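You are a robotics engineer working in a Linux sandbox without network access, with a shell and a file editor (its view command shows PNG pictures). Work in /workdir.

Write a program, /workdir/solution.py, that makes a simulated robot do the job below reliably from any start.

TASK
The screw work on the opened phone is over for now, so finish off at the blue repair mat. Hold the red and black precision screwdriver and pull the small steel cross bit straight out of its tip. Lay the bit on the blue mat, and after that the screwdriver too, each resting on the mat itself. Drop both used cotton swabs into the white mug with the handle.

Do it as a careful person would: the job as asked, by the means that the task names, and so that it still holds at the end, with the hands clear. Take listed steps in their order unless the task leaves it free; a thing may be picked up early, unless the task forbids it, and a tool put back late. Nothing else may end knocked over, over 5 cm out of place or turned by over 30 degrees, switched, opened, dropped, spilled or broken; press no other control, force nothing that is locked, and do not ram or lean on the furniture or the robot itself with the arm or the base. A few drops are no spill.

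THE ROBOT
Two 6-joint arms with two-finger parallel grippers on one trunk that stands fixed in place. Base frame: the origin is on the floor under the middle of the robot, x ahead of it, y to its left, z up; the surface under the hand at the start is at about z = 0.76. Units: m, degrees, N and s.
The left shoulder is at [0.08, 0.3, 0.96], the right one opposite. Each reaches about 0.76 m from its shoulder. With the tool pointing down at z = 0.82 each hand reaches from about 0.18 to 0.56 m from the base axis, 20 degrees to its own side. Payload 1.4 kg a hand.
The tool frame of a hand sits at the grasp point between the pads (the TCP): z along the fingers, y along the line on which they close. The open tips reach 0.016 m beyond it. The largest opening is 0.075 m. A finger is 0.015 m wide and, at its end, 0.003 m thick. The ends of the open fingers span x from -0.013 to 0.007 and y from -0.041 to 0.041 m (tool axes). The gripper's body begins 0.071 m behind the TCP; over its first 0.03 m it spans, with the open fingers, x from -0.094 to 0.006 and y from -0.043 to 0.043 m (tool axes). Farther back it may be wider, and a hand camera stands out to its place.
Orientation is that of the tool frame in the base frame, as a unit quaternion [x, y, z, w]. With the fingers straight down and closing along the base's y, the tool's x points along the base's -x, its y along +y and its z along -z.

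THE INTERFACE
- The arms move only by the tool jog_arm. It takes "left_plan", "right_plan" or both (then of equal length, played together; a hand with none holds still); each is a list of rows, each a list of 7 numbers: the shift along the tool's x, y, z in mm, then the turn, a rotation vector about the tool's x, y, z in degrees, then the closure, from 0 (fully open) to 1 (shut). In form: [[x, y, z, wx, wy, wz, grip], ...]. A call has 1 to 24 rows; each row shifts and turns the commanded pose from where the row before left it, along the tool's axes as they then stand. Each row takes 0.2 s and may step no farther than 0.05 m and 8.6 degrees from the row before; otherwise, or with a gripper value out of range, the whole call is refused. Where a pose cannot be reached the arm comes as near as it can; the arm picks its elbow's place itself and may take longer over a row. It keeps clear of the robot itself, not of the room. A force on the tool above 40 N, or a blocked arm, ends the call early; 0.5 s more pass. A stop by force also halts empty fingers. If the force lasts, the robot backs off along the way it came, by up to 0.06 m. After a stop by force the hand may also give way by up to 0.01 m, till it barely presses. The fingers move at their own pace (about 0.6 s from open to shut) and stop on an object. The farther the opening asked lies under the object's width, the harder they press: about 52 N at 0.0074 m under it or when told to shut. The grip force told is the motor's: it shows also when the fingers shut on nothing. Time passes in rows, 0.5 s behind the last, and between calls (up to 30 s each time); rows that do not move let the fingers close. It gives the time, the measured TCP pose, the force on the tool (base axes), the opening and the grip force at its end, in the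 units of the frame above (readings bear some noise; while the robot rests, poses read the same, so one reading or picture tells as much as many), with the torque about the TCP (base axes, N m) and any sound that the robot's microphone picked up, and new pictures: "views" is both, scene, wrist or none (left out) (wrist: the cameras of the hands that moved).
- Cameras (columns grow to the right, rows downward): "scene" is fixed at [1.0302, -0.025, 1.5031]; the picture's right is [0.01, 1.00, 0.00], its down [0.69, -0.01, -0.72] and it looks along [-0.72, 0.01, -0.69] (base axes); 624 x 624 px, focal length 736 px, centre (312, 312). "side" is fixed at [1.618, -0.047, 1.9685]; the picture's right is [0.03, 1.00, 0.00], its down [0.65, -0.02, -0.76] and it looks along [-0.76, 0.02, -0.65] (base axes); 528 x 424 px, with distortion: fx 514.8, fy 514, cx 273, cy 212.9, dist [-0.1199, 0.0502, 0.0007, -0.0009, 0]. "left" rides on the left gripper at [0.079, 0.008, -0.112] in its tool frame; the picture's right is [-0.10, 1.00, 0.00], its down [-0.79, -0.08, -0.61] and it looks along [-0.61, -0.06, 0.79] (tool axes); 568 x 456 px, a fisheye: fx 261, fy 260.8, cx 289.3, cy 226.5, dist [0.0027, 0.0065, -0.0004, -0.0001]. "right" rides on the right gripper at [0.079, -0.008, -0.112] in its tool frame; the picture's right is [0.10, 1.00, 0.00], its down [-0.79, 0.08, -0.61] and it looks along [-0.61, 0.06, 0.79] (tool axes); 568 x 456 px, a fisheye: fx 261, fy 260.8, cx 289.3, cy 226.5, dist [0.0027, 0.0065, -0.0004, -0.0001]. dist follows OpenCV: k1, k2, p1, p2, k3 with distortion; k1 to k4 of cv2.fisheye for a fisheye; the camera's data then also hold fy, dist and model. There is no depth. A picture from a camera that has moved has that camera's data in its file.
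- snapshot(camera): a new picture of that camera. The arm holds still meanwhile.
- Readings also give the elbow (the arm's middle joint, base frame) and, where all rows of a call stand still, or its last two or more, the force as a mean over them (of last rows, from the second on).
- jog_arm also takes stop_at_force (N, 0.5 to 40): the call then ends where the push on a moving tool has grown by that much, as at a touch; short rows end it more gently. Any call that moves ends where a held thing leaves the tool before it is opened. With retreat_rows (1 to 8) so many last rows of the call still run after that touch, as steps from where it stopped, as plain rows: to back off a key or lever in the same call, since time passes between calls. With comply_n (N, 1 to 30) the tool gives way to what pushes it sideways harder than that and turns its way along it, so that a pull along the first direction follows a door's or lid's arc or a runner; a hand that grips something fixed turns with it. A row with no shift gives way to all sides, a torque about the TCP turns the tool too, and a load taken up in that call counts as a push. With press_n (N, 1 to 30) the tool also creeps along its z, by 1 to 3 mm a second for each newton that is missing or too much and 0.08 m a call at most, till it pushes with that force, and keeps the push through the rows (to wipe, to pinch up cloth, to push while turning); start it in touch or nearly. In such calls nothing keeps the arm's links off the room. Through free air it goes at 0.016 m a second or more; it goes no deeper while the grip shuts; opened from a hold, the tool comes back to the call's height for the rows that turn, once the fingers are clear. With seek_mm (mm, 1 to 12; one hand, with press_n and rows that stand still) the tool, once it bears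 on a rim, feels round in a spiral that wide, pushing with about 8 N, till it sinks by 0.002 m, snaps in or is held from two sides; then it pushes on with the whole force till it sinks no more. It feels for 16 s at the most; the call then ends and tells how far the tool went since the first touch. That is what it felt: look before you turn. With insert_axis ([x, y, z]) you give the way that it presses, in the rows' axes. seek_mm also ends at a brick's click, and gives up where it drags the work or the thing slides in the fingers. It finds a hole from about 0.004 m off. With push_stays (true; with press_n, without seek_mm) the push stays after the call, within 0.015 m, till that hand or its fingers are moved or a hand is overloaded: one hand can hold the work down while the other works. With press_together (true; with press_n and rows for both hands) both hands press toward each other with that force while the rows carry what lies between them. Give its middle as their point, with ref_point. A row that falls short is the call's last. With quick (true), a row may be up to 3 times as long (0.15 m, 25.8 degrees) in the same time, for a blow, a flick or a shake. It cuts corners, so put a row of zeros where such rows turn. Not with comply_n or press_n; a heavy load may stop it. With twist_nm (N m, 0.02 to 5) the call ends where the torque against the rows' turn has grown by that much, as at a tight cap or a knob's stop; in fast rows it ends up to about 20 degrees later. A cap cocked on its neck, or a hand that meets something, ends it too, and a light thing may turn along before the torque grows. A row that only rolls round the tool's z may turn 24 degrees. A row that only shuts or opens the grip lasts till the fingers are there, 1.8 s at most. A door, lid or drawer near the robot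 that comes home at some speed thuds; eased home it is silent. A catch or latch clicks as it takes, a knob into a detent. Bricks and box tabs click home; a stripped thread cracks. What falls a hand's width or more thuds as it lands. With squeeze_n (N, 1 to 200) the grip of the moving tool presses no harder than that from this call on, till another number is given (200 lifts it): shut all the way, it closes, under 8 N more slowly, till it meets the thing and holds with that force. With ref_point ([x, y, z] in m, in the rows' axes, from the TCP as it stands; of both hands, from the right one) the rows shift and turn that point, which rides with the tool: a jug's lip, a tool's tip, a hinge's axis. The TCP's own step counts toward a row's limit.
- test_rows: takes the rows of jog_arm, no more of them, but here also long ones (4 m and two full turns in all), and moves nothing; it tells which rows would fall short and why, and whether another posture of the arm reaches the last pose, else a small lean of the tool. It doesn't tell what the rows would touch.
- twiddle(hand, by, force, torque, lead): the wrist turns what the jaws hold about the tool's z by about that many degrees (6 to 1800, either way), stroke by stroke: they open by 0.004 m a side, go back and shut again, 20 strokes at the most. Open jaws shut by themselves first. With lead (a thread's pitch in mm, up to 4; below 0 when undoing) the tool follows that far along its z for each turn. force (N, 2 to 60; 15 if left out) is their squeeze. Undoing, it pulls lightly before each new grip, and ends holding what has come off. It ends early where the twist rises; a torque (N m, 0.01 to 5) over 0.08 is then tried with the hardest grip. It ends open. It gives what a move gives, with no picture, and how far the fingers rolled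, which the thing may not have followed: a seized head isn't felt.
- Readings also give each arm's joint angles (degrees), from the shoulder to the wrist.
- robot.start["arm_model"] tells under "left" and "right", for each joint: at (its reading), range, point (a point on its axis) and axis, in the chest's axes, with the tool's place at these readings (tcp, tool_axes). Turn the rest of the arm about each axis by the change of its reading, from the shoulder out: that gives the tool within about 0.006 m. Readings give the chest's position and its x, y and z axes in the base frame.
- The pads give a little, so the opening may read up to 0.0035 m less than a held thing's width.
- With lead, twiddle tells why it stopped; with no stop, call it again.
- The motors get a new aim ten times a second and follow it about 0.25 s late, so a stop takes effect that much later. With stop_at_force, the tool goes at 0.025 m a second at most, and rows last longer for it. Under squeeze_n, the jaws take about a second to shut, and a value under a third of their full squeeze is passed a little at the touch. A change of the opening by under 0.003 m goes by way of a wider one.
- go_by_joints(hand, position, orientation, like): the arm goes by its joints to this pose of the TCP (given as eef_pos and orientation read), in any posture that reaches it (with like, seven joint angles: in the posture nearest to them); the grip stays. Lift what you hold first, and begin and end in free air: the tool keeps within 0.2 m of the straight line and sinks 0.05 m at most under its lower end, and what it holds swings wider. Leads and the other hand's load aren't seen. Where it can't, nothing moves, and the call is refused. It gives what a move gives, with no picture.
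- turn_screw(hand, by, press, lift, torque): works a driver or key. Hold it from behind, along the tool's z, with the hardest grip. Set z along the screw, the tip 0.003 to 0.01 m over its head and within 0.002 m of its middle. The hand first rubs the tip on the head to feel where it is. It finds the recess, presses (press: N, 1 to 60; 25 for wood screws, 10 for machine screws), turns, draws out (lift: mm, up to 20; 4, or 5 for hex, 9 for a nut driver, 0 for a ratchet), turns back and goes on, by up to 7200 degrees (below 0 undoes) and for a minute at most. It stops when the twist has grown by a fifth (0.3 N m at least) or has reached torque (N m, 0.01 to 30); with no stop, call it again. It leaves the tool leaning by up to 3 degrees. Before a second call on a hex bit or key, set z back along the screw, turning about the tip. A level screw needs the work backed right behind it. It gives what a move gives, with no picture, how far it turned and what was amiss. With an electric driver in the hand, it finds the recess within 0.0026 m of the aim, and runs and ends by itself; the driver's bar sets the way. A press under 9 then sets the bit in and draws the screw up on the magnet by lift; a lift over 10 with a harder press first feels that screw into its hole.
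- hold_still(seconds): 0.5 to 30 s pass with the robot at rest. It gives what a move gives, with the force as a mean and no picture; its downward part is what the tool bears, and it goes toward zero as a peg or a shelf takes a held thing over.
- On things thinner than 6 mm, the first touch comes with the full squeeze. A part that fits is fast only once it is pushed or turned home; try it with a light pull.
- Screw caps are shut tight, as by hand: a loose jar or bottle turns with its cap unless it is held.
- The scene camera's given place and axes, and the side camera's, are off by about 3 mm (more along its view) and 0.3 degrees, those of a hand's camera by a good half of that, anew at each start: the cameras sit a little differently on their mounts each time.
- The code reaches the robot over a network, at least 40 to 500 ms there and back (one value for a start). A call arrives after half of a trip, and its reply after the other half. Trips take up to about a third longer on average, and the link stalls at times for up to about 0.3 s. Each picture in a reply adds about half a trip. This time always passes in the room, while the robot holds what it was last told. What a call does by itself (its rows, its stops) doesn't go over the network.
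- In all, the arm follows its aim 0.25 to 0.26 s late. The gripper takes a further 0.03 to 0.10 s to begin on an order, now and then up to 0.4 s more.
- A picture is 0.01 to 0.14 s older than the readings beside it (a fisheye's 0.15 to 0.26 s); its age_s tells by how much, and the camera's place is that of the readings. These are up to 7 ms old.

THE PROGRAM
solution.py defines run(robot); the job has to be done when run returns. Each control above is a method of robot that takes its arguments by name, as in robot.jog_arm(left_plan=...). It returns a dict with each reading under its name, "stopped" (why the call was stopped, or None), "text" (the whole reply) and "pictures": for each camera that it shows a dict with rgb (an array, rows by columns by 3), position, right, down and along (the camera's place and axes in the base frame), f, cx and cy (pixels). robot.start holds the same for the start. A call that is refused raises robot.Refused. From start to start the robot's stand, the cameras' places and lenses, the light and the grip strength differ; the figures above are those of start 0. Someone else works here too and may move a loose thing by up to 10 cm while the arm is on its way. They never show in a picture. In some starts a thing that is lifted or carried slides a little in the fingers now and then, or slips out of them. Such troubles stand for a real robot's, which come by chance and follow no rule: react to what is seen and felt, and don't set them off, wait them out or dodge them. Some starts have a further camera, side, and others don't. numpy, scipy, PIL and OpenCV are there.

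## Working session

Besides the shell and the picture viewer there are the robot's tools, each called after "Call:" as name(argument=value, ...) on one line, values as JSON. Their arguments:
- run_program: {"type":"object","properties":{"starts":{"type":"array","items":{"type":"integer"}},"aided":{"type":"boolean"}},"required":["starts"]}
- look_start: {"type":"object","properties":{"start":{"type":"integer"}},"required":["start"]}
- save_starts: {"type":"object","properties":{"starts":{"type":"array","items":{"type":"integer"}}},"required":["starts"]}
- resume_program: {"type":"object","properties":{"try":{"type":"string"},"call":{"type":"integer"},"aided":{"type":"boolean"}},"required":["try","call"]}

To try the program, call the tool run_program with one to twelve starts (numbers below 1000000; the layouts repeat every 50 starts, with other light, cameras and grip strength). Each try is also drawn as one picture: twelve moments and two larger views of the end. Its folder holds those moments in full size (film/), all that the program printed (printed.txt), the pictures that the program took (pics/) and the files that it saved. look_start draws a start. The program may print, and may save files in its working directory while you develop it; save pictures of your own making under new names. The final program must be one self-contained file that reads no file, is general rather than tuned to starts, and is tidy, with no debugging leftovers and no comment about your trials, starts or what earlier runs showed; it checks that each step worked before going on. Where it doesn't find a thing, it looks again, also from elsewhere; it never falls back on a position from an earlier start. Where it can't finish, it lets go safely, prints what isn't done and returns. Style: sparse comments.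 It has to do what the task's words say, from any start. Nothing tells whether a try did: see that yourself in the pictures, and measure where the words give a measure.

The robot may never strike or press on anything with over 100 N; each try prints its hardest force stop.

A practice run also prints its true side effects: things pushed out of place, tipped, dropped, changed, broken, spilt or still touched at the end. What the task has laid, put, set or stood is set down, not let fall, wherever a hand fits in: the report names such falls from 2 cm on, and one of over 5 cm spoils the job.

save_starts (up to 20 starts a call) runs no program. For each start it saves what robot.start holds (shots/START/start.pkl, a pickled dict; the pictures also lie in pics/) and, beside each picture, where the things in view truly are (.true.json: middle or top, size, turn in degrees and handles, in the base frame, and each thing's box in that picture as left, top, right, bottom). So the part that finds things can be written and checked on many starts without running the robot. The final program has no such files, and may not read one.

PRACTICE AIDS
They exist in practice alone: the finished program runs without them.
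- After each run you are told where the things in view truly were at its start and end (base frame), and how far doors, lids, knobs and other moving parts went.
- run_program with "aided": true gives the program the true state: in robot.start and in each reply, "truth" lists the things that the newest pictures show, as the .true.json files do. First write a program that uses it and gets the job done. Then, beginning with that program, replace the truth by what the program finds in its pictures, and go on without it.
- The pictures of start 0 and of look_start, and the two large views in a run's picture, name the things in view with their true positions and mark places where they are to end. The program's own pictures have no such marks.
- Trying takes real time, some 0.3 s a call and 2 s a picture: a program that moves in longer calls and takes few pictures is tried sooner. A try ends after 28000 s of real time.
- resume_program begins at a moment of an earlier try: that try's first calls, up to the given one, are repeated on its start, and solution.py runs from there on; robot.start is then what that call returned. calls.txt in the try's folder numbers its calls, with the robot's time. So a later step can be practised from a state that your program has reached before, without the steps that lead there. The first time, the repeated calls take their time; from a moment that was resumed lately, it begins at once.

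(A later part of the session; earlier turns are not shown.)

```bash
cd /workdir && ls && cat build.sh && wc -l src/* && cat src/a_core.py
```

```text
build.sh
dev
ed.py
lib.py
mont.py
moved.py
pics
runs
shots
show.py
solution.py
src
start0
tmp
trace.py
cat src/a_core.py src/b_see.py src/c_job.py "$@" > solution.py; python3 -c "import solution" && wc -l solution.py; date
  529 src/a_core.py
  304 src/b_see.py
  572 src/c_job.py
 1405 total
"""Pull the bit from the screwdriver, lay both on the mat, and drop the swabs into the mug.

The mat's moulded edges are the reference for every camera, and through the hand
cameras for the true pose of each hand. Units are metres and radians unless named.
"""
from contextlib import suppress
from itertools import chain, product
from typing import NamedTuple

import cv2
import numpy as np
from scipy import ndimage
from scipy.optimize import least_squares
from scipy.spatial.transform import Rotation
from scipy.stats import theilslopes

MM = 0.001
DEG = np.pi / 180
UP = np.array([0.0, 0.0, 1.0])

DESK_Z = 0.76
FLOOR_Z = DESK_Z + 2.7 * MM
RIDGE_Z = DESK_Z + 6 * MM
CRUISE_Z = DESK_Z + 70 * MM

# The mat's outline and pockets: (x from, x to, y from, y to) in mm from its middle.
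MAT_OUTLINE = (-150, 150, -224.5, 224.5)
MAT_POCKETS = (
    [(-144, 60.5, -171.5, 199.5), (68, 144, -171.5, -128.5), (68, 144, -123, -20),
     (68, 144, -14, 29), (84.5, 144, 36, 193.5), (66.5, 79, 36, 81)]
    + [(a, b, -218.5, -178) for a, b in
       ((-144, -101), (-95, -65.5), (-59, -39.5), (-34, -7), (-0.5, 18), (23.5, 144))]
    + [(66, 76, a, b) for a, b in
       ((88, 101), (106, 119), (124, 137), (142, 155), (160.5, 173), (179, 194))])
MAT_SCREW_GRID = (-72, 56, -168, -107)

FULL_OPENING = 75 * MM
TIP_Z = 16 * MM
TIP_FRONT = 5.6 * MM
TIP_BACK = -5.6 * MM
TIP_INSET = 2.2 * MM


class Trouble(Exception):
    """A step did not work out."""


class Unseen(Trouble):
    def __str__(self):
        return f"{self.args[0]} is not to be seen"


# ---------------------------------------------------------------- geometry

def rot(vector):
    return cv2.Rodrigues(np.asarray(vector, float))[0]


def rotvec(matrix):
    return Rotation.from_matrix(matrix).as_rotvec()


def norm(v):
    return float(np.linalg.norm(v))


def unit(v):
    return v / (np.linalg.norm(v, axis=-1, keepdims=True) + 1e-12)


def level(angle):
    return np.array([np.cos(angle), np.sin(angle), 0.0])


def bearing(v):
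    return np.arctan2(v[1], v[0])


def at_height(point, z):
    return np.array([point[0], point[1], z])


def tool_axes(heading, pitch=0.0, roll=0.0):
    """Fingers down and the tool's -x toward heading; pitch swings the fingers that way."""
    return rot(UP * heading) @ rot([roll, 0, 0]) @ rot([0, -pitch, 0]) @ np.diag([-1.0, 1, -1])


def soften(error):
    return np.sign(error) * np.sqrt(np.log1p(error ** 2))


# ---------------------------------------------------------------- cameras

def sample(image, pixels):
    flat = np.asarray(pixels, np.float32).reshape(-1, 2)
    rows = np.pad(flat, ((0, 1024 - len(flat) % 1024), (0, 0))).reshape(-1, 1024, 2)
    values = cv2.remap(image, rows, None, cv2.INTER_LINEAR).reshape(-1, *image.shape[2:])
    return values[:len(flat)].reshape(np.shape(pixels)[:-1] + image.shape[2:])


def blueness(rgb):
    return (rgb[..., 2] - rgb[..., 0]) / (rgb[..., 2] + rgb[..., 0] + 30)


def peaks(strength, least):
    """Rows whose greatest value is a clear peak, and the peaks' fractional columns."""
    best = strength.argmax(1)
    rows = np.flatnonzero((strength.max(1) > least) & (best > 0) & (best < strength.shape[1] - 1))
    before, top, after = (strength[rows, best[rows] + k] for k in (-1, 0, 1))
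    shift = (before - after) / (2 * (before - 2 * top + after) - 1e-9)
    return rows, best[rows] + shift * (before * after != 0)


class View:
    def __init__(self, picture):
        self.rgb = cv2.GaussianBlur(np.asarray(picture["rgb"], np.float32), (0, 0), 0.6)
        self.place = np.array(picture["position"], float)
        axes = np.array([picture[k] for k in ("right", "down", "along")], float).T
        self.axes = Rotation.from_matrix(axes).as_matrix()
        self.focal = np.array([picture["f"], picture.get("fy", picture["f"])])
        self.centre = np.array([picture["cx"], picture["cy"]], float)
        self.fisheye = picture.get("model") == "fisheye"
        self.lens = [*picture.get("dist", [])[:4 if self.fisheye else 2][::-1], 1.0]
        self.registered = False

    def project(self, points):
        local = (np.asarray(points) - self.place) @ self.axes
        radius = np.hypot(local[..., 0], local[..., 1]) + 1e-12
        angle = np.arctan2(radius, local[..., 2])
        if not self.fisheye:
            angle = np.tan(np.minimum(angle, 1.2))
        scale = angle * np.polyval(self.lens, angle ** 2) / radius
        return local[..., :2] * scale[..., None] * self.focal + self.centre

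    def colours(self, points):
        return sample(self.rgb, self.project(points))

    def normals(self, points, along, outward):
        """Pixels of edge points, the edges' normals in the picture, and pixels per mm across."""
        pixels = self.project(points)
        tangent = unit(self.project(points + along * MM) - pixels)
        normal = np.stack([tangent[:, 1], -tangent[:, 0]], -1)
        scale = ((self.project(points + outward * MM) - pixels) * normal).sum(1)
        return pixels, normal * np.sign(scale)[:, None], abs(scale)


class Plan:
    """A level grid onto which pictures are rectified; rows run along x."""

    def __init__(self, middle, half, cell):
        self.cell = cell
        xs, ys = (middle[k] + np.arange(-half[k], half[k], cell) for k in (0, 1))
        self.points = np.stack(np.meshgrid(xs, ys, [middle[2]], indexing="ij"), -1)[:, :, 0]

    def cells(self, points):
        return ((np.asarray(points) - self.points[0, 0]) / self.cell)[..., 1::-1]


def rectangle_edges(rectangles, trim):
    points, normals = [], []
    for box in rectangles:
        for side in range(4):
            axis = side // 2
            low, high = box[2 - 2 * axis], box[3 - 2 * axis]
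            for s in np.linspace(low + trim, high - trim, max(2, int((high - low) / 4))):
                points.append([s, box[side], 0] if axis else [box[side], s, 0])
                normals.append(np.eye(3)[axis] * (1 if side % 2 else -1))
    return np.array(points) * MM, np.array(normals)


class Mat:
    def __init__(self, middle, yaw):
        self.middle, self.yaw, self.axes = at_height(middle, RIDGE_Z), yaw, rot(UP * yaw)
        points, normals = rectangle_edges([MAT_OUTLINE], 10)
        self.outline = self.world(points), normals @ self.axes.T
        points, normals = rectangle_edges(MAT_POCKETS, 3)
        self.ridges = self.world(points), -normals @ self.axes.T

    @classmethod
    def find(cls, views):
        plan = Plan([0.45, 0, RIDGE_Z], (0.4, 0.55), 3 * MM)
        seen = np.zeros(plan.points.shape[:2], bool)
        for view in views:
            rgb = view.colours(plan.points)
            seen |= (blueness(rgb) > 0.35) & (rgb[..., 1] > 0.66 * rgb[..., 2])
        labels, count = ndimage.label(ndimage.binary_opening(seen, iterations=2))
        if not count:
            return None
        blob = plan.points[labels == np.bincount(labels.ravel())[1:].argmax() + 1]
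        middle, size, angle = cv2.minAreaRect(blob[:, :2].astype(np.float32))
        yaw = (angle + 90 * (size[0] > size[1])) * DEG
        mats = [cls(middle, yaw + turn) for turn in (0, np.pi)]
        support = [mat.match(views[0], mat.middle, 0.015, 0.02)[1] for mat in mats]
        return mats[np.argmax(support)] if max(support) > 250 else None

    def world(self, local):
        return self.middle + np.asarray(local) @ self.axes.T

    def local(self, points):
        return (np.asarray(points) - self.middle) @ self.axes

    def inside(self, points, boxes, margin=0.0):
        x, y, _ = np.moveaxis(self.local(points) / MM, -1, 0)
        m = margin / MM
        return np.any([(x > a + m) & (x < b - m) & (y > c + m) & (y < d - m)
                       for a, b, c, d in boxes], 0)

    def height(self, points, widen=0.0):
        return np.where(self.inside(points, MAT_POCKETS, widen), FLOOR_Z,
                        np.where(self.inside(points, [MAT_OUTLINE], -widen), RIDGE_Z, DESK_Z))

    def edge_matches(self, view, reach, outer):
        points, outward = self.outline if outer else self.ridges
        if outer:
            wall_seen = ((view.place - points) * outward).sum(1) > 0
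            points = points - np.outer(wall_seen, UP) * (RIDGE_Z - DESK_Z)
        pixels, normal, scale = view.normals(points, np.cross(UP, outward), outward)
        offsets = np.arange(-reach - 3, reach + 3.1, 0.5)
        rgb = sample(view.rgb, pixels[:, None] + normal[:, None] * offsets[:, None])
        before, beyond = blueness(rgb[:, :-12]), blueness(rgb[:, 12:])
        if outer:
            tone, fits = (rgb[..., 2] - rgb[..., 0]) / 8, (before > 0.25) & (beyond < -0.12)
        else:
            tone = np.log(rgb[..., 1] + rgb[..., 2] + 10) / 0.03
            fits = (before > 0.3) & (beyond > 0.3) & (scale > 0.35)[:, None]
        rows, columns = peaks((tone[:, 5:-7] - tone[:, 7:-5]) * fits, 1)
        found = pixels[rows] + normal[rows] * (columns / 2 - reach)[:, None]
        return points[rows], normal[rows], found

    def match(self, view, pivot, shift_sd, turn_sd, first_stage=2):
        """The camera pose that best fits the mat's edges, and how many edge points agree."""
        trial = object.__new__(View)
        vars(trial).update(vars(view))

        def misfit(x, points, normal, found):
            turn = rot(x[3:] * turn_sd)
            trial.place = pivot + turn @ (view.place - pivot) + x[:3] * shift_sd
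            trial.axes = turn @ view.axes
            return ((trial.project(points) - found) * normal).sum(1)

        x = np.zeros(6)
        stages = [(45, 0, 8), (25, 0, 3), (12, 0, 1.5), (6, 7, 1.5), (4, 4, 0.8), (3, 2.5, 0.5)]
        for outer, inner, spread in stages[first_stage:]:
            found = [self.edge_matches(trial, outer, True)]
            if inner:
                found.append(self.edge_matches(trial, inner, False))
            found = [np.concatenate(part) for part in zip(*found)]
            x = least_squares(lambda x: np.r_[soften(misfit(x, *found) / spread), x], x, xtol=1e-4).x
            error = misfit(x, *found)
        return (trial.place, trial.axes), int((abs(error) < 0.7).sum()), len(error)

    def register(self, view, pivot, shift_sd, turn_sd):
        matches = [self.match(view, pivot, shift_sd, turn_sd, stage) for stage in (4, 2, 0)]
        pose, agreeing, total = max(matches, key=lambda match: match[1])
        view.registered = agreeing > max(130, 0.65 * total)
        if view.registered:
            view.place, view.axes = pose


def find_fingertip(view, pixel):
    """The end of a finger near this pixel, where it shows against plain mat."""
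    steps = np.arange(-13, 13.1, 0.5)
    rgb = sample(view.rgb, pixel + np.stack(np.meshgrid(steps, steps), -1))
    tone = rgb[..., 2] - rgb[..., 0]
    ground = np.median(tone)
    if ground < 50 or rgb[..., 0].max() > 110:
        return None
    cover = np.clip((0.85 - tone / ground) / 0.7, 0, 1)
    labels, count = ndimage.label(cover > 0.25)
    if count != 1 or labels[0].any() or not labels[-1].any():
        return None
    width = cover.sum(1) / 2
    top = np.argmax(width > 1.5)
    if not 3 < top < len(steps) - 12 or not 6 < width[top + 10] < 11 or width[top - 3] > 0.6:
        return None
    row = np.interp(1.5, width[top - 1:top + 1], steps[top - 1:top + 1])
    return pixel + [np.average(steps, weights=cover[top:top + 3].sum(0)), row]


# ---------------------------------------------------------------- arms

class Chain:
    """An arm's kinematics, with a fitted model of how the hand truly lies."""

    # Joint offsets, sag per metre of lever, shift of the base, turn of the hand.
    ERROR_SD = np.r_[np.array([1.5, 1.5, 2, 3, 3, 3]) * DEG, np.array([2, 3, 5, 5]) * DEG,
                     [0.025] * 3, [0.4 * DEG] * 3]

    def __init__(self, model, chest, chest_axes):
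        self.used = [k for k, axis in enumerate(model["axis"]) if norm(axis) > 0.5]
        self.home = np.radians(model["at"])[self.used]
        self.low, self.high = np.radians(model["range"])[self.used].T
        self.low = self.low + np.array([4, 4, 45, 4, 4, 4]) * DEG  # keep the elbow bent
        self.high = self.high - 4 * DEG
        self.points = chest + np.array(model["point"])[self.used] @ chest_axes
        self.directions = unit(np.array(model["axis"])[self.used] @ chest_axes)
        self.tcp = chest + np.array(model["tcp"]) @ chest_axes
        self.axes = Rotation.from_matrix((np.array(model["tool_axes"]) @ chest_axes).T).as_matrix()
        self.errors = np.zeros(len(self.ERROR_SD))
        self.nearby = self.home, np.zeros(6)

    def forward(self, q):
        turn, shift, directions, points = np.eye(3), np.zeros(3), [], []
        for direction, point, angle in zip(self.directions, self.points, q - self.home):
            directions.append(turn @ direction)
            points.append(turn @ point + shift)
            turn = turn @ rot(direction * angle)
            shift = points[-1] - turn @ point
        tcp = turn @ self.tcp + shift
        jacobian = np.c_[np.cross(directions, tcp - np.array(points)), directions].T
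        return tcp, turn @ self.axes, jacobian

    def modelled(self, q):
        _, axes, jacobian = self.forward(q)
        levers = (jacobian[2] + np.cross(jacobian[3:].T, axes @ [-0.044, 0, -0.11])[:, 2])[1:5]
        e = self.errors
        tcp, axes, jacobian = self.forward(q + e[:6] + np.r_[0, levers * e[6:10], 0])
        gradient = np.c_[jacobian, jacobian[:, 1:5] * levers, np.eye(6)[:, :3], np.eye(6)[:, 3:] @ axes]
        return tcp + e[10:13], axes @ rot(e[13:]), gradient

    def true(self, q):
        tcp, axes, gradient = self.modelled(q)
        rest = self.nearby[1] * np.exp(-(norm(q - self.nearby[0]) / 0.7) ** 2)
        return tcp + rest[:3], rot(rest[3:]) @ axes, gradient[:, :6]

    def learn(self, sightings):
        weights = np.array([1 / MM] * 3 + [1 / (0.3 * DEG)] * 3)
        for rounds_left in (3, 2, 1, 0):
            rows, values = [np.diag(1 / self.ERROR_SD)], [-self.errors / self.ERROR_SD]
            for q, seen_tcp, seen_axes in sightings:
                tcp, axes, gradient = self.modelled(q)
                self.nearby = q, np.r_[seen_tcp - tcp, rotvec(seen_axes @ axes.T)]
                trust = weights / np.hypot(1, norm(self.nearby[1] * weights) / 6 * (rounds_left < 3))
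                rows.append(gradient * trust[:, None])
                values.append(self.nearby[1] * trust)
            if rounds_left:
                self.errors += np.linalg.lstsq(np.vstack(rows), np.hstack(values), rcond=None)[0]

    def solve(self, tcp, axes, q):
        """Joints that bring the true hand nearest to this pose, and by how much they miss it."""
        scale = np.array([1, 1, 1, 0.05, 0.05, 0.05])
        for _ in range(30):
            now, now_axes, jacobian = self.true(q)
            error = np.r_[tcp - now, rotvec(axes @ now_axes.T)] * scale
            jacobian = jacobian * scale[:, None]
            for _ in range(3):
                step = np.linalg.solve(jacobian.T @ jacobian + 1e-5 * np.eye(6), jacobian.T @ error)
                jacobian = jacobian * np.where(step > 0, q < self.high, q > self.low)
            before, q = q, np.clip(q + step / max(1, abs(step).max() / 0.5), self.low, self.high)
            if abs(q - before).max() < 2e-4:
                break
        return q, norm(error)

    def strain(self, tcp, axes):
        """By how many degrees a pose crowds the joints' limits; infinite when out of reach."""
        q, miss = self.solve(tcp, axes, self.home)
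        room = np.minimum(q - self.low, self.high - q) / DEG
        return np.maximum(0, np.array([6, 6, 14, 6, 6, 5]) - room).sum() if miss < 0.1 * MM else np.inf


class Arm:
    FRICTION = np.array([0.22, 0.85, 0.6, 0.4, 0.25, 0.3]) * DEG

    def __init__(self, robot, name, readings):
        self.robot, self.name, self.readings = robot, name, readings
        self.chain = Chain(readings["arm_model"][name], np.array(readings["chest position"]),
                           np.array(readings["chest axes"]))
        self.shoulder = self.chain.points[0]
        self.side = np.sign(self.shoulder[1])
        self.command = tcp, axes = self.read_pose()
        self.rest = tcp + 60 * MM * UP, axes
        self.closure = float(np.clip(1 - self.opening / FULL_OPENING, 0, 1))
        self.leads = np.array([self.FRICTION, self.FRICTION])
        view = View(readings["pictures"][name])
        self.mount = self.given_mount = axes.T @ (view.place - tcp)
        self.mount_axes = axes.T @ view.axes
        self.sightings, self.fingertips = [], []

    @property
    def opening(self):
        return self.readings[self.name + "_opening"]

    @property
    def holding(self):
        return self.closure == 1 and self.opening > 0.35 * MM

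    def read_pose(self):
        return (np.array(self.readings[self.name + "_eef_pos"]),
                Rotation.from_quat(self.readings[self.name + "_orientation"]).as_matrix())

    def joints(self):
        q = np.radians(self.readings[self.name + "_joint angles"])[self.chain.used]
        tcp, _, jacobian = self.chain.forward(q)
        return q + np.linalg.pinv(jacobian[:3]) @ (self.read_pose()[0] - tcp)

    def pose(self):
        return self.chain.true(self.joints())[:2]

    def locate(self, view, mat):
        """Put a hand picture in its true place, and learn from it where the hand is."""
        tcp, axes = self.pose()
        view.axes = axes @ self.mount_axes
        self.fit_mount(view, tcp, axes)
        mat.register(view, tcp, 6 * MM, 0.06 if len(self.sightings) < 3 else 0.02)
        if view.registered:
            self.sightings.append((self.joints(), view.place, view.axes @ self.mount_axes.T))
            del self.sightings[20:-15]
            self.chain.learn([(q, place - a @ self.mount, a) for q, place, a in self.sightings])
        return view

    def fit_mount(self, view, tcp, axes):
        def project(mount, tips):
            view.place = tcp + axes @ mount
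            return view.project(tcp + tips @ axes.T)

        if self.opening > 8 * MM and self.closure < 1:
            for side in (-1, 1):
                tip = np.array([TIP_FRONT, side * (self.opening / 2 + TIP_INSET), TIP_Z])
                found = find_fingertip(view, project(self.mount, tip))
                if found is not None:
                    self.fingertips.append((tip, found))
        if self.fingertips:
            tips, pixels = map(np.array, zip(*self.fingertips))
            self.mount = least_squares(
                lambda m: np.r_[soften((project(m, tips) - pixels).ravel() / 0.5),
                                (m - self.given_mount) / (1.5 * MM)], self.mount, x_scale=MM).x
        view.place = tcp + axes @ self.mount

    def play(self, poses, **options):
        for batch in np.array_split(np.arange(len(poses)), -(-len(poses) // 24)):
            rows, last = [], self.command
            for tcp, axes in (poses[k] for k in batch):
                row = np.r_[(tcp - last[0]) @ last[1] / MM, rotvec(last[1].T @ axes) / DEG]
                rows.append([*map(float, row), self.closure])
                last = tcp, axes
            try:
                reply = self.robot.jog_arm(**{self.name + "_plan": rows}, **options)
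            except self.robot.Refused as refusal:
                raise Trouble(refusal) from None
            self.readings.update(reply)
            self.command = self.read_pose() if reply["stopped"] else last
            if reply["stopped"]:
                raise Trouble(reply["stopped"])

    def follow(self, path, learn):
        """Play a path of joint angles, leading each moving joint by what its friction takes."""
        aims = []
        for before, q in zip(path, path[1:]):
            going = np.clip((q - before) * (len(path) - 1) / (0.04 * DEG), -1, 1)
            aims.append(q + going * np.where(going > 0, *self.leads))
        loaded = self.holding
        self.play([self.chain.forward(q)[:2] for q in (*aims, aims[-1], path[-1])])
        if loaded and not self.holding:
            raise Trouble("the held thing is gone")
        if learn:
            short = (path[-1] - self.joints()) * np.trunc(going)
            stuck = short > 0.7 * abs(path[-1] - path[0])
            change = np.clip(0.5 * short + 0.1 * stuck * self.FRICTION, -0.25 * DEG, 0.25 * DEG)
            self.leads[(going < 0).astype(int), np.arange(6)] += change
            self.leads = np.clip(self.leads, -self.FRICTION, 3 * self.FRICTION)

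    def move(self, tcp, axes=None, step=0.03, touching=False, roughly=False):
        """Bring the true hand along a straight line to a pose."""
        start = self.joints()
        origin, origin_axes, _ = self.chain.true(start)
        axes = origin_axes if axes is None else axes
        goal, miss = self.chain.solve(tcp, axes, start)
        if miss > 2.5 * MM:
            other = self.chain.solve(tcp, axes, self.chain.home)
            goal, miss = other if other[1] < miss / 2 else (goal, miss)
        if miss > 2.5 * MM and not roughly:
            raise Trouble(f"a pose is out of the {self.name} arm's reach")
        between = [self.chain.forward(q)[1] for q in np.linspace(start, goal, 9)]
        turn = 8 * max(norm(rotvec(a.T @ b)) for a, b in zip(between, between[1:]))
        count = int(np.ceil(max(norm(tcp - origin) / step, turn / (6 * DEG), 1)))
        path = [start]
        for share in np.cumsum([0.5] + [1] * (count - 1) + [0.4, 0.1]) / count:
            q = start + share * (goal - start)
            path.append(self.chain.solve(origin + share * (tcp - origin), self.chain.true(q)[1], q)[0])
        self.follow(path, learn=not touching)

    def rise(self, z, step=0.03):
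        tcp = self.pose()[0]
        if tcp[2] < z - 4 * MM:
            self.move(at_height(tcp, z), step=step, roughly=True)

    def travel(self, tcp, axes):
        """Go up, across and down to a pose."""
        now, now_axes = self.pose()
        if norm((tcp - now)[:2]) > 45 * MM or norm(rotvec(axes @ now_axes.T)) > 25 * DEG:
            z = max(now[2], tcp[2], CRUISE_Z)
            self.rise(z)
            if z > tcp[2] + 15 * MM:
                self.move(at_height(tcp, z), axes, roughly=True)
        self.move(tcp, axes, step=0.02, roughly=True)

    def settle(self, tcp, tolerance_mm):
        """Nudge single joints until the hand is within tolerance (tool axes) of a point."""
        tolerance = np.array(tolerance_mm) * MM
        for _ in range(6):
            q = self.joints()
            now, axes, jacobian = self.chain.true(q)
            error = (tcp - now) @ axes / tolerance
            if abs(error).max() < 1:
                break
            effect = (jacobian[:3].T @ axes / tolerance).T
            self.follow([q, q + fewest_joints(effect, error, self.FRICTION)], learn=True)

    def open(self, width):
        self.closure = float(1 - width / FULL_OPENING)
        self.play([self.command] * 2)

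    def shut(self, force):
        self.closure = 1.0
        self.play([self.command] * 2, squeeze_n=force)


def fewest_joints(effect, error, friction):
    """The joint step that removes most of an error while disturbing few, smooth joints."""
    options = []
    for code in range(1, 32):
        chosen = [k for k in range(5) if code >> k & 1]
        part = effect[:, chosen]
        step = np.zeros(6)
        step[chosen] = np.linalg.solve(part.T @ part + np.eye(len(chosen)) / (1.5 * DEG) ** 2,
                                       part.T @ error)
        scatter = ((part * 0.12 * friction[chosen]) ** 2).sum()
        options.append((norm(effect @ step - error) ** 2 + scatter + norm(step / (1.5 * DEG)) ** 2, step))
    return min(options, key=lambda option: option[0])[1]
```

```bash
cd /workdir && cat src/b_see.py
```

```text
# ---------------------------------------------------------------- finding things

class Rod(NamedTuple):
    centre: np.ndarray
    axis: np.ndarray
    length: float = 0.0

    def at(self, distance):
        return self.centre + np.multiply.outer(distance, self.axis)

    def distance(self, points):
        nearest = np.clip((points - self.centre) @ self.axis, -self.length / 2, self.length / 2)
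        return np.linalg.norm(self.at(nearest) - points, axis=-1)

    def into(self, tcp, axes):
        return Rod((self.centre - tcp) @ axes, self.axis @ axes, self.length)

    def out_of(self, tcp, axes):
        return Rod(tcp + axes @ self.centre, axes @ self.axis, self.length)


class Trace(NamedTuple):
    rod: Rod
    width: float
    whiteness: float
    tint: float
    plain_ground: float


def ramp(value, low, high):
    return np.clip((value - low) / (high - low), 0, 1)


def redness(rgb):
    r, g, b = np.moveaxis(rgb, -1, 0)
    return (r - g - np.maximum(g - b, 0)) / (r + g + 20)


def paleness(rgb):
    return (rgb.min(-1) + 10) / (rgb.max(-1) + 10)


# The screwdriver's radius along its axis, in mm from the middle of its body toward the bit.
PROFILE = np.array([(-55, 7.5), (-45, 8.3), (-35, 8), (-10, 6.8), (12, 5.7), (26, 7.8), (30.5, 7),
                    (31, 4.8), (42, 4.8), (43, 4), (51, 3.9), (54, 3.1)]).T * MM
CAP_END, COLLAR, CHUCK_END, BIT_END = -76 * MM, 22 * MM, 54 * MM, 72 * MM
HANDLE_RADIUS = 8.5 * MM


def screwdriver_likeness(view, centres, axes):
    """How well the front half and the rear half show for each of these poses, 0 to 1."""
    across = unit(np.cross(axes, view.place - centres))
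    facing = np.cross(across, axes)

    def patch(alongs, acrosses, height):
        s, t = (grid.reshape(-1, 1, 1) * MM for grid in np.meshgrid(alongs, acrosses))
        return view.colours(centres + s * axes + t * across + height * MM * facing)

    def red(*where):
        return ramp(redness(patch(*where)), 0.08, 0.45).mean(0)

    def dark(*where):
        return ramp(patch(*where).max(-1), 170, 50).mean(0)

    def clear(alongs, distance):
        rgb = patch(alongs, (-distance, distance), 0)
        return np.maximum(ramp(rgb[..., 1], 25, 75), ramp(blueness(rgb), 0.2, 0.45)).mean(0)

    front = red((18, 22, 27), (-4, 0, 4), 5) * dark((33, 42, 52), (-1, 1), 3) * clear((40, 46, 52), 7)
    rear = red((-51, -45, -39), (-5, 0, 5), 6) * dark((-69, -62), (-5, 5), 5) * clear((-45, -10, 22), 13)
    return front, rear


def screwdriver_edges(view, rod):
    """Points on the outline and on the red parts' ends, with directions along and off the edge."""
    across = unit(np.cross(rod.axis, view.place - rod.centre))
    facing = np.cross(across, rod.axis)
    edges = [(s, side * across, rod.axis, side * across)
             for s in (*range(-52, 12, 6), *range(13, 30, 3), 33, 36, 39, 45, 48, 51) for side in (-1, 1)]
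    rings = [(s, np.cos(a) * facing + np.sin(a) * across, np.cos(a) * across - np.sin(a) * facing, way * rod.axis)
             for s, way in ((-55, -1), (-35, 1), (15, -1), (30.5, 1)) for a in np.arange(-50, 51, 25) * DEG]
    s, radial, along, outward = map(np.array, zip(*edges, *rings))
    points = rod.at(s * MM) + radial * np.interp(s * MM, *PROFILE)[:, None]
    return points, along, outward, np.arange(len(s)) >= len(edges)


def fit_screwdriver(views, guess, frame, shift_sd, turn_sd):
    """Refine a pose by the edges; the guess is trusted as far as told along the frame's axes."""
    def posed(x):
        return Rod(guess.centre + frame @ (x[:3] * shift_sd), rot(frame @ (x[3:] * turn_sd)) @ guess.axis)

    def matches(view, x, reach):
        points, along, outward, ring = screwdriver_edges(view, posed(x))
        pixels, normal, scale = view.normals(points, along, outward)
        reach = np.ceil(2 * reach * np.median(scale)) / 2
        offsets = np.arange(-reach - 1, reach + 1.1, 0.5)
        rgb = sample(view.rgb, pixels[:, None] + normal[:, None] * offsets[:, None])
        tone = np.where(ring[:, None], rgb[..., 1] - rgb[..., 0], rgb[..., 1])
        rows, columns = peaks(tone[:, 4:] - tone[:, :-4], 12)
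        return view, rows, normal[rows], pixels[rows] + normal[rows] * (columns / 2 - reach)[:, None]

    def misfit(x, found, spread):
        errors = [((view.project(screwdriver_edges(view, posed(x))[0][rows]) - pixels) * normal).sum(1)
                  for view, rows, normal, pixels in found]
        return np.r_[soften(np.concatenate(errors) / spread), x]

    x = np.zeros(6)
    for reach, spread in ((3, 1.5), (2, 1), (1.5, 0.7)):
        found = [matches(view, x, reach) for view in views]
        x = least_squares(misfit, x, args=(found, spread), xtol=1e-3).x
    return posed(x), int((abs(misfit(x, found, spread)[:-6]) < 0.85).sum())


def find_screwdriver(views, middle, reach, least=0.2):
    """The screwdriver, if it lies within reach of this point."""
    plan = Plan(at_height(middle, FLOOR_Z + HANDLE_RADIUS + MM), (reach, reach), 3 * MM)
    cells = plan.points.reshape(-1, 3)
    votes = sum(ramp(redness(view.colours(cells)), 0.15, 0.5) for view in views)
    turns = np.array([level(angle) for angle in np.arange(0, 360, 3) * DEG])
    collars = cells[np.argsort(-votes)[:400]]
    axes = np.tile(turns, (len(collars), 1))
    centres = np.repeat(collars, len(turns), 0) - COLLAR * axes
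    scores = np.array([np.prod(screwdriver_likeness(view, centres, axes), 0) for view in views])
    best = scores.sum(0).argmax()
    views = [view for view, score in zip(views, scores[:, best]) if score > least]
    if not views:
        return None
    views = [min(views, key=lambda view: norm(view.place - centres[best]) / view.focal[0])]
    guess = Rod(centres[best], axes[best])
    fits = [fit_screwdriver(views, rod, np.eye(3), np.array([4, 4, 1.5]) * MM, np.array([2, 2, 4]) * DEG)
            for rod in (guess, Rod(guess.at(-24 * MM), -guess.axis))]
    return max(fits, key=lambda fit: fit[1])[0]


def find_held_screwdriver(views, held, tcp, axes):
    """The screwdriver between these fingers, where it may have slid or swung a little."""
    slide, sink, swing = (grid.ravel() for grid in np.meshgrid(
        np.arange(-20, 21, 2) * MM, np.arange(-8, 9, 2) * MM, np.arange(-36, 37, 2) * DEG))
    directions = Rotation.from_euler("y", swing[:, None]).apply(held.axis)
    grip = held.at(-held.centre @ held.axis)
    centres = grip + np.outer(sink, UP) + (held.centre @ held.axis + slide)[:, None] * directions
    centres, directions = tcp + centres @ axes.T, directions @ axes.T
    score = sum(np.sum(screwdriver_likeness(view, centres, directions), 0) for view in views)
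    best = np.argmax(score - 3 * abs(slide) - 8 * abs(sink) - 0.2 * abs(swing))
    if score[best] < 0.3:
        return None
    return fit_screwdriver(views, Rod(centres[best], directions[best]), axes,
                           np.array([3, 1.5, 3]) * MM, np.array([2, 3, 2]) * DEG)[0]


def chuck_is_empty(views, screwdriver):
    """Whether the mat shows where the bit's shank would be."""
    shank = screwdriver.at(CHUCK_END + np.array([4, 6, 8]) * MM)
    for view in views:
        across = unit(np.cross(screwdriver.axis, view.place - shank[0]))
        points = shank[:, None] + np.outer(np.arange(-2, 3) * MM, across)
        if blueness(view.colours(points)).min() > 0.35:
            return True
    return False


MUG_RADIUS, MUG_HEIGHT = 39 * MM, 95 * MM


def mug_likeness(view, feet):
    """How well a pale, upright cylinder of the mug's size shows on each of these spots."""
    away = unit((feet - view.place) * [1, 1, 0])[:, None]
    across = np.cross(UP, away)
    arc, wall = np.linspace(-70, 70, 7), np.linspace(0.2, 0.95, 7)
    turn = np.r_[[90] * 7, [-90] * 7, arc + 180 * (view.place[2] < DESK_Z + MUG_HEIGHT), arc[1::2] + 180]
    rise = np.r_[wall, wall, [1] * 7, [0] * 3][:, None] * MUG_HEIGHT
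    radial = np.sin(turn * DEG)[:, None] * across + np.cos(turn * DEG)[:, None] * away
    points = feet[:, None] + MUG_RADIUS * radial + rise * UP
    along = np.where(np.arange(len(turn))[:, None] < 14, UP, np.cross(UP, radial))
    outward = unit(np.cross(along, points - view.place))
    outward *= np.sign((outward * (points - feet[:, None] - MUG_HEIGHT / 2 * UP)).sum(-1, keepdims=True))
    inner, outer = (view.colours(points + side * 5 * MM * outward) for side in (-1, 1))
    contrast = np.linalg.norm(np.log((inner + 15) / (outer + 15)), axis=-1)

    def white(rgb, weight=1.0):
        in_picture = np.where(rgb.any(-1), 1, 0.3)
        return (weight * ramp(paleness(rgb), 0.42, 0.58) * ramp(rgb.min(-1), 35, 70)).sum(1) / in_picture.sum(1)

    body = view.colours(feet[:, None] + rise[:14] * UP + 0.4 * MUG_RADIUS * radial[:, :14])
    return white(inner, ramp(contrast, 0.05, 0.7)) * white(body)


def find_mug(views, mat, middle, reach):
    """The middle of the mug's rim, if it stands within reach of this point, off the work field."""
    for half, cell in ((reach, 7 * MM), (12 * MM, 2 * MM)):
        feet = Plan(at_height(middle, DESK_Z), (half, half), cell).points.reshape(-1, 3)
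        feet = feet[~mat.inside(feet, MAT_POCKETS[:1])]
        scores = np.array([mug_likeness(view, feet) for view in views])
        scores = scores[scores.max(1) > 0.45]
        if not len(scores):
            return None
        middle = feet[(scores ** 1.5).sum(0).argmax()]
    return middle + MUG_HEIGHT * UP


def thinness(rgb, gap):
    """How much paler each cell is than the ground, mat or wood, a gap of columns to both sides."""
    def flank(tone):
        return np.maximum(np.roll(tone, gap, 1), np.roll(tone, -gap, 1))

    pale, hue, bright = paleness(rgb), blueness(rgb), rgb[..., 0] + rgb[..., 2] + 20
    lengthwise = np.ones((15, 1), np.uint8)
    crossing = flank((cv2.dilate(hue, lengthwise) > 0.3) & (cv2.erode(hue, lengthwise) < -0.2))
    on_one_ground = (pale - flank(pale)) * (flank(pale) < 0.58) * (flank(hue) * flank(-hue) < 0)
    return np.where(crossing, 0.92 - flank(bright) / bright, on_one_ground)


def trace_rod(view, rod):
    """Follow a thin, pale thing to both of its ends."""
    along, across = np.arange(-80, 80.1) * MM, np.arange(-9, 9.1, 0.5) * MM
    for _ in range(3):
        side = np.cross(UP, rod.axis)
        rgb = view.colours(rod.at(along)[:, None] + across[:, None] * side)
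        ridge = ndimage.gaussian_filter(thinness(rgb, 9)[:, 9:-9], 1.2)
        labels, _ = ndimage.label(ndimage.binary_closing(ridge[:, 4:-4].max(1) > 0.1, iterations=2))
        near = labels[72:89][labels[72:89] > 0]
        if not len(near):
            return None
        rows = np.flatnonzero(labels == np.bincount(near).argmax())
        if len(rows) < 12:
            return None
        weight = np.maximum(ridge[rows] - 0.5 * ridge[rows].max(1, keepdims=True), 1e-6)
        offset = weight @ across[9:-9] / weight.sum(1)
        slope, shift = theilslopes(offset, along[rows] - along[rows].mean(), method="joint")[:2]
        rod = Rod(rod.at(along[rows].mean()) + shift * side, unit(rod.axis + slope * side), len(rows) * MM)
    section = np.median(rgb[rows].min(-1), 0)
    section -= max(section[:6].mean(), section[-6:].mean())
    flanks, core = rgb[rows][:, [6, -7]], rgb[rows, len(across) // 2]
    plain = (abs(blueness(flanks).mean(1)) > 0.25) & (flanks[..., 1].min(1) > 30)
    return Trace(rod, width=(section > section.max() / 2).sum() * 0.5 * MM,
                 whiteness=section.max() / (np.median(flanks.max(-1)) + 20),
                 tint=np.median(blueness(core) * np.sign(blueness(flanks[:, 0]))), plain_ground=plain.mean())


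def find_rods(view, middle, reach):
    """All thin, pale things that lie within reach of this point."""
    plan = Plan(middle, (reach, reach), MM)
    rgb = view.colours(plan.points)
    steps = np.arange(-reach, reach, MM)
    seeds = []
    for angle in np.arange(0, 180, 7.5) * DEG:
        points = middle + steps[:, None, None] * level(angle) + steps[:, None] * level(angle + np.pi / 2)
        ridge = ramp(thinness(sample(rgb, plan.cells(points)), 4), 0.03, 0.3)
        score = ndimage.uniform_filter(ridge, (19, 1))
        score *= ndimage.minimum_filter(ridge, (15, 1)) > 0.1
        for cell in np.argwhere((score > 0.35) & (score == ndimage.maximum_filter(score, (25, 7)))):
            seeds.append((score[tuple(cell)], Rod(points[tuple(cell)], level(angle))))
    found = []
    for _, seed in sorted(seeds, key=lambda seed: -seed[0]):
        if all(rod.distance(seed.centre) > 4 * MM for rod, *_ in found):
            found += filter(None, [trace_rod(view, seed)])
    return found


def looks_like_swab(trace, expected):
    whiteness, plain_ground = (0.3, 0.65) if expected else (0.36, 0.85)
    return (trace.width < 5.3 * MM and -0.1 < trace.tint < 0.24
            and trace.whiteness > whiteness and trace.plain_ground > plain_ground)


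def clearance(free):
    return np.float32(ndimage.distance_transform_edt(free) * MM)


class Room:
    """The free space on the mat."""

    def __init__(self, mat, views):
        self.plan = Plan(at_height(mat.middle, FLOOR_Z + MM), (0.28, 0.28), MM)
        bare = np.zeros(self.plan.points.shape[:2], bool)
        specks = bare.copy()
        for view in views:
            rgb = view.colours(self.plan.points)
            rays = view.place - self.plan.points
            sharp = (rays ** 2).sum(-1) / rays[..., 2] / view.focal[0] < 2.5 * MM
            blue = sharp & (blueness(rgb) > 0.3) & (rgb[..., 1] > 0.6 * rgb[..., 2])
            pale = ndimage.white_tophat(rgb[..., 0], 9) > 0.22 * rgb[..., 2] + 5
            specks |= pale & ndimage.binary_closing(blue, iterations=4)
            bare |= blue
        self.free = bare & ~specks
        self.to_things, self.to_ridges = clearance(self.free), clearance(mat.height(self.plan.points) == FLOOR_Z)

    def occupy(self, rod, radius=3 * MM):
        self.free &= rod.distance(self.plan.points) > radius
        self.to_things = clearance(self.free)

    def vacate(self, rod):
        self.free |= rod.distance(self.plan.points) < 6 * MM
        self.to_things = clearance(self.free)

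    def at(self, points):
        """Distances to the nearest thing and to the nearest ridge."""
        cells = self.plan.cells(points)
        return sample(self.to_things, cells), sample(self.to_ridges, cells)

    def spots(self, least):
        return self.plan.points[::6, ::6][self.to_things[::6, ::6] > least]
```

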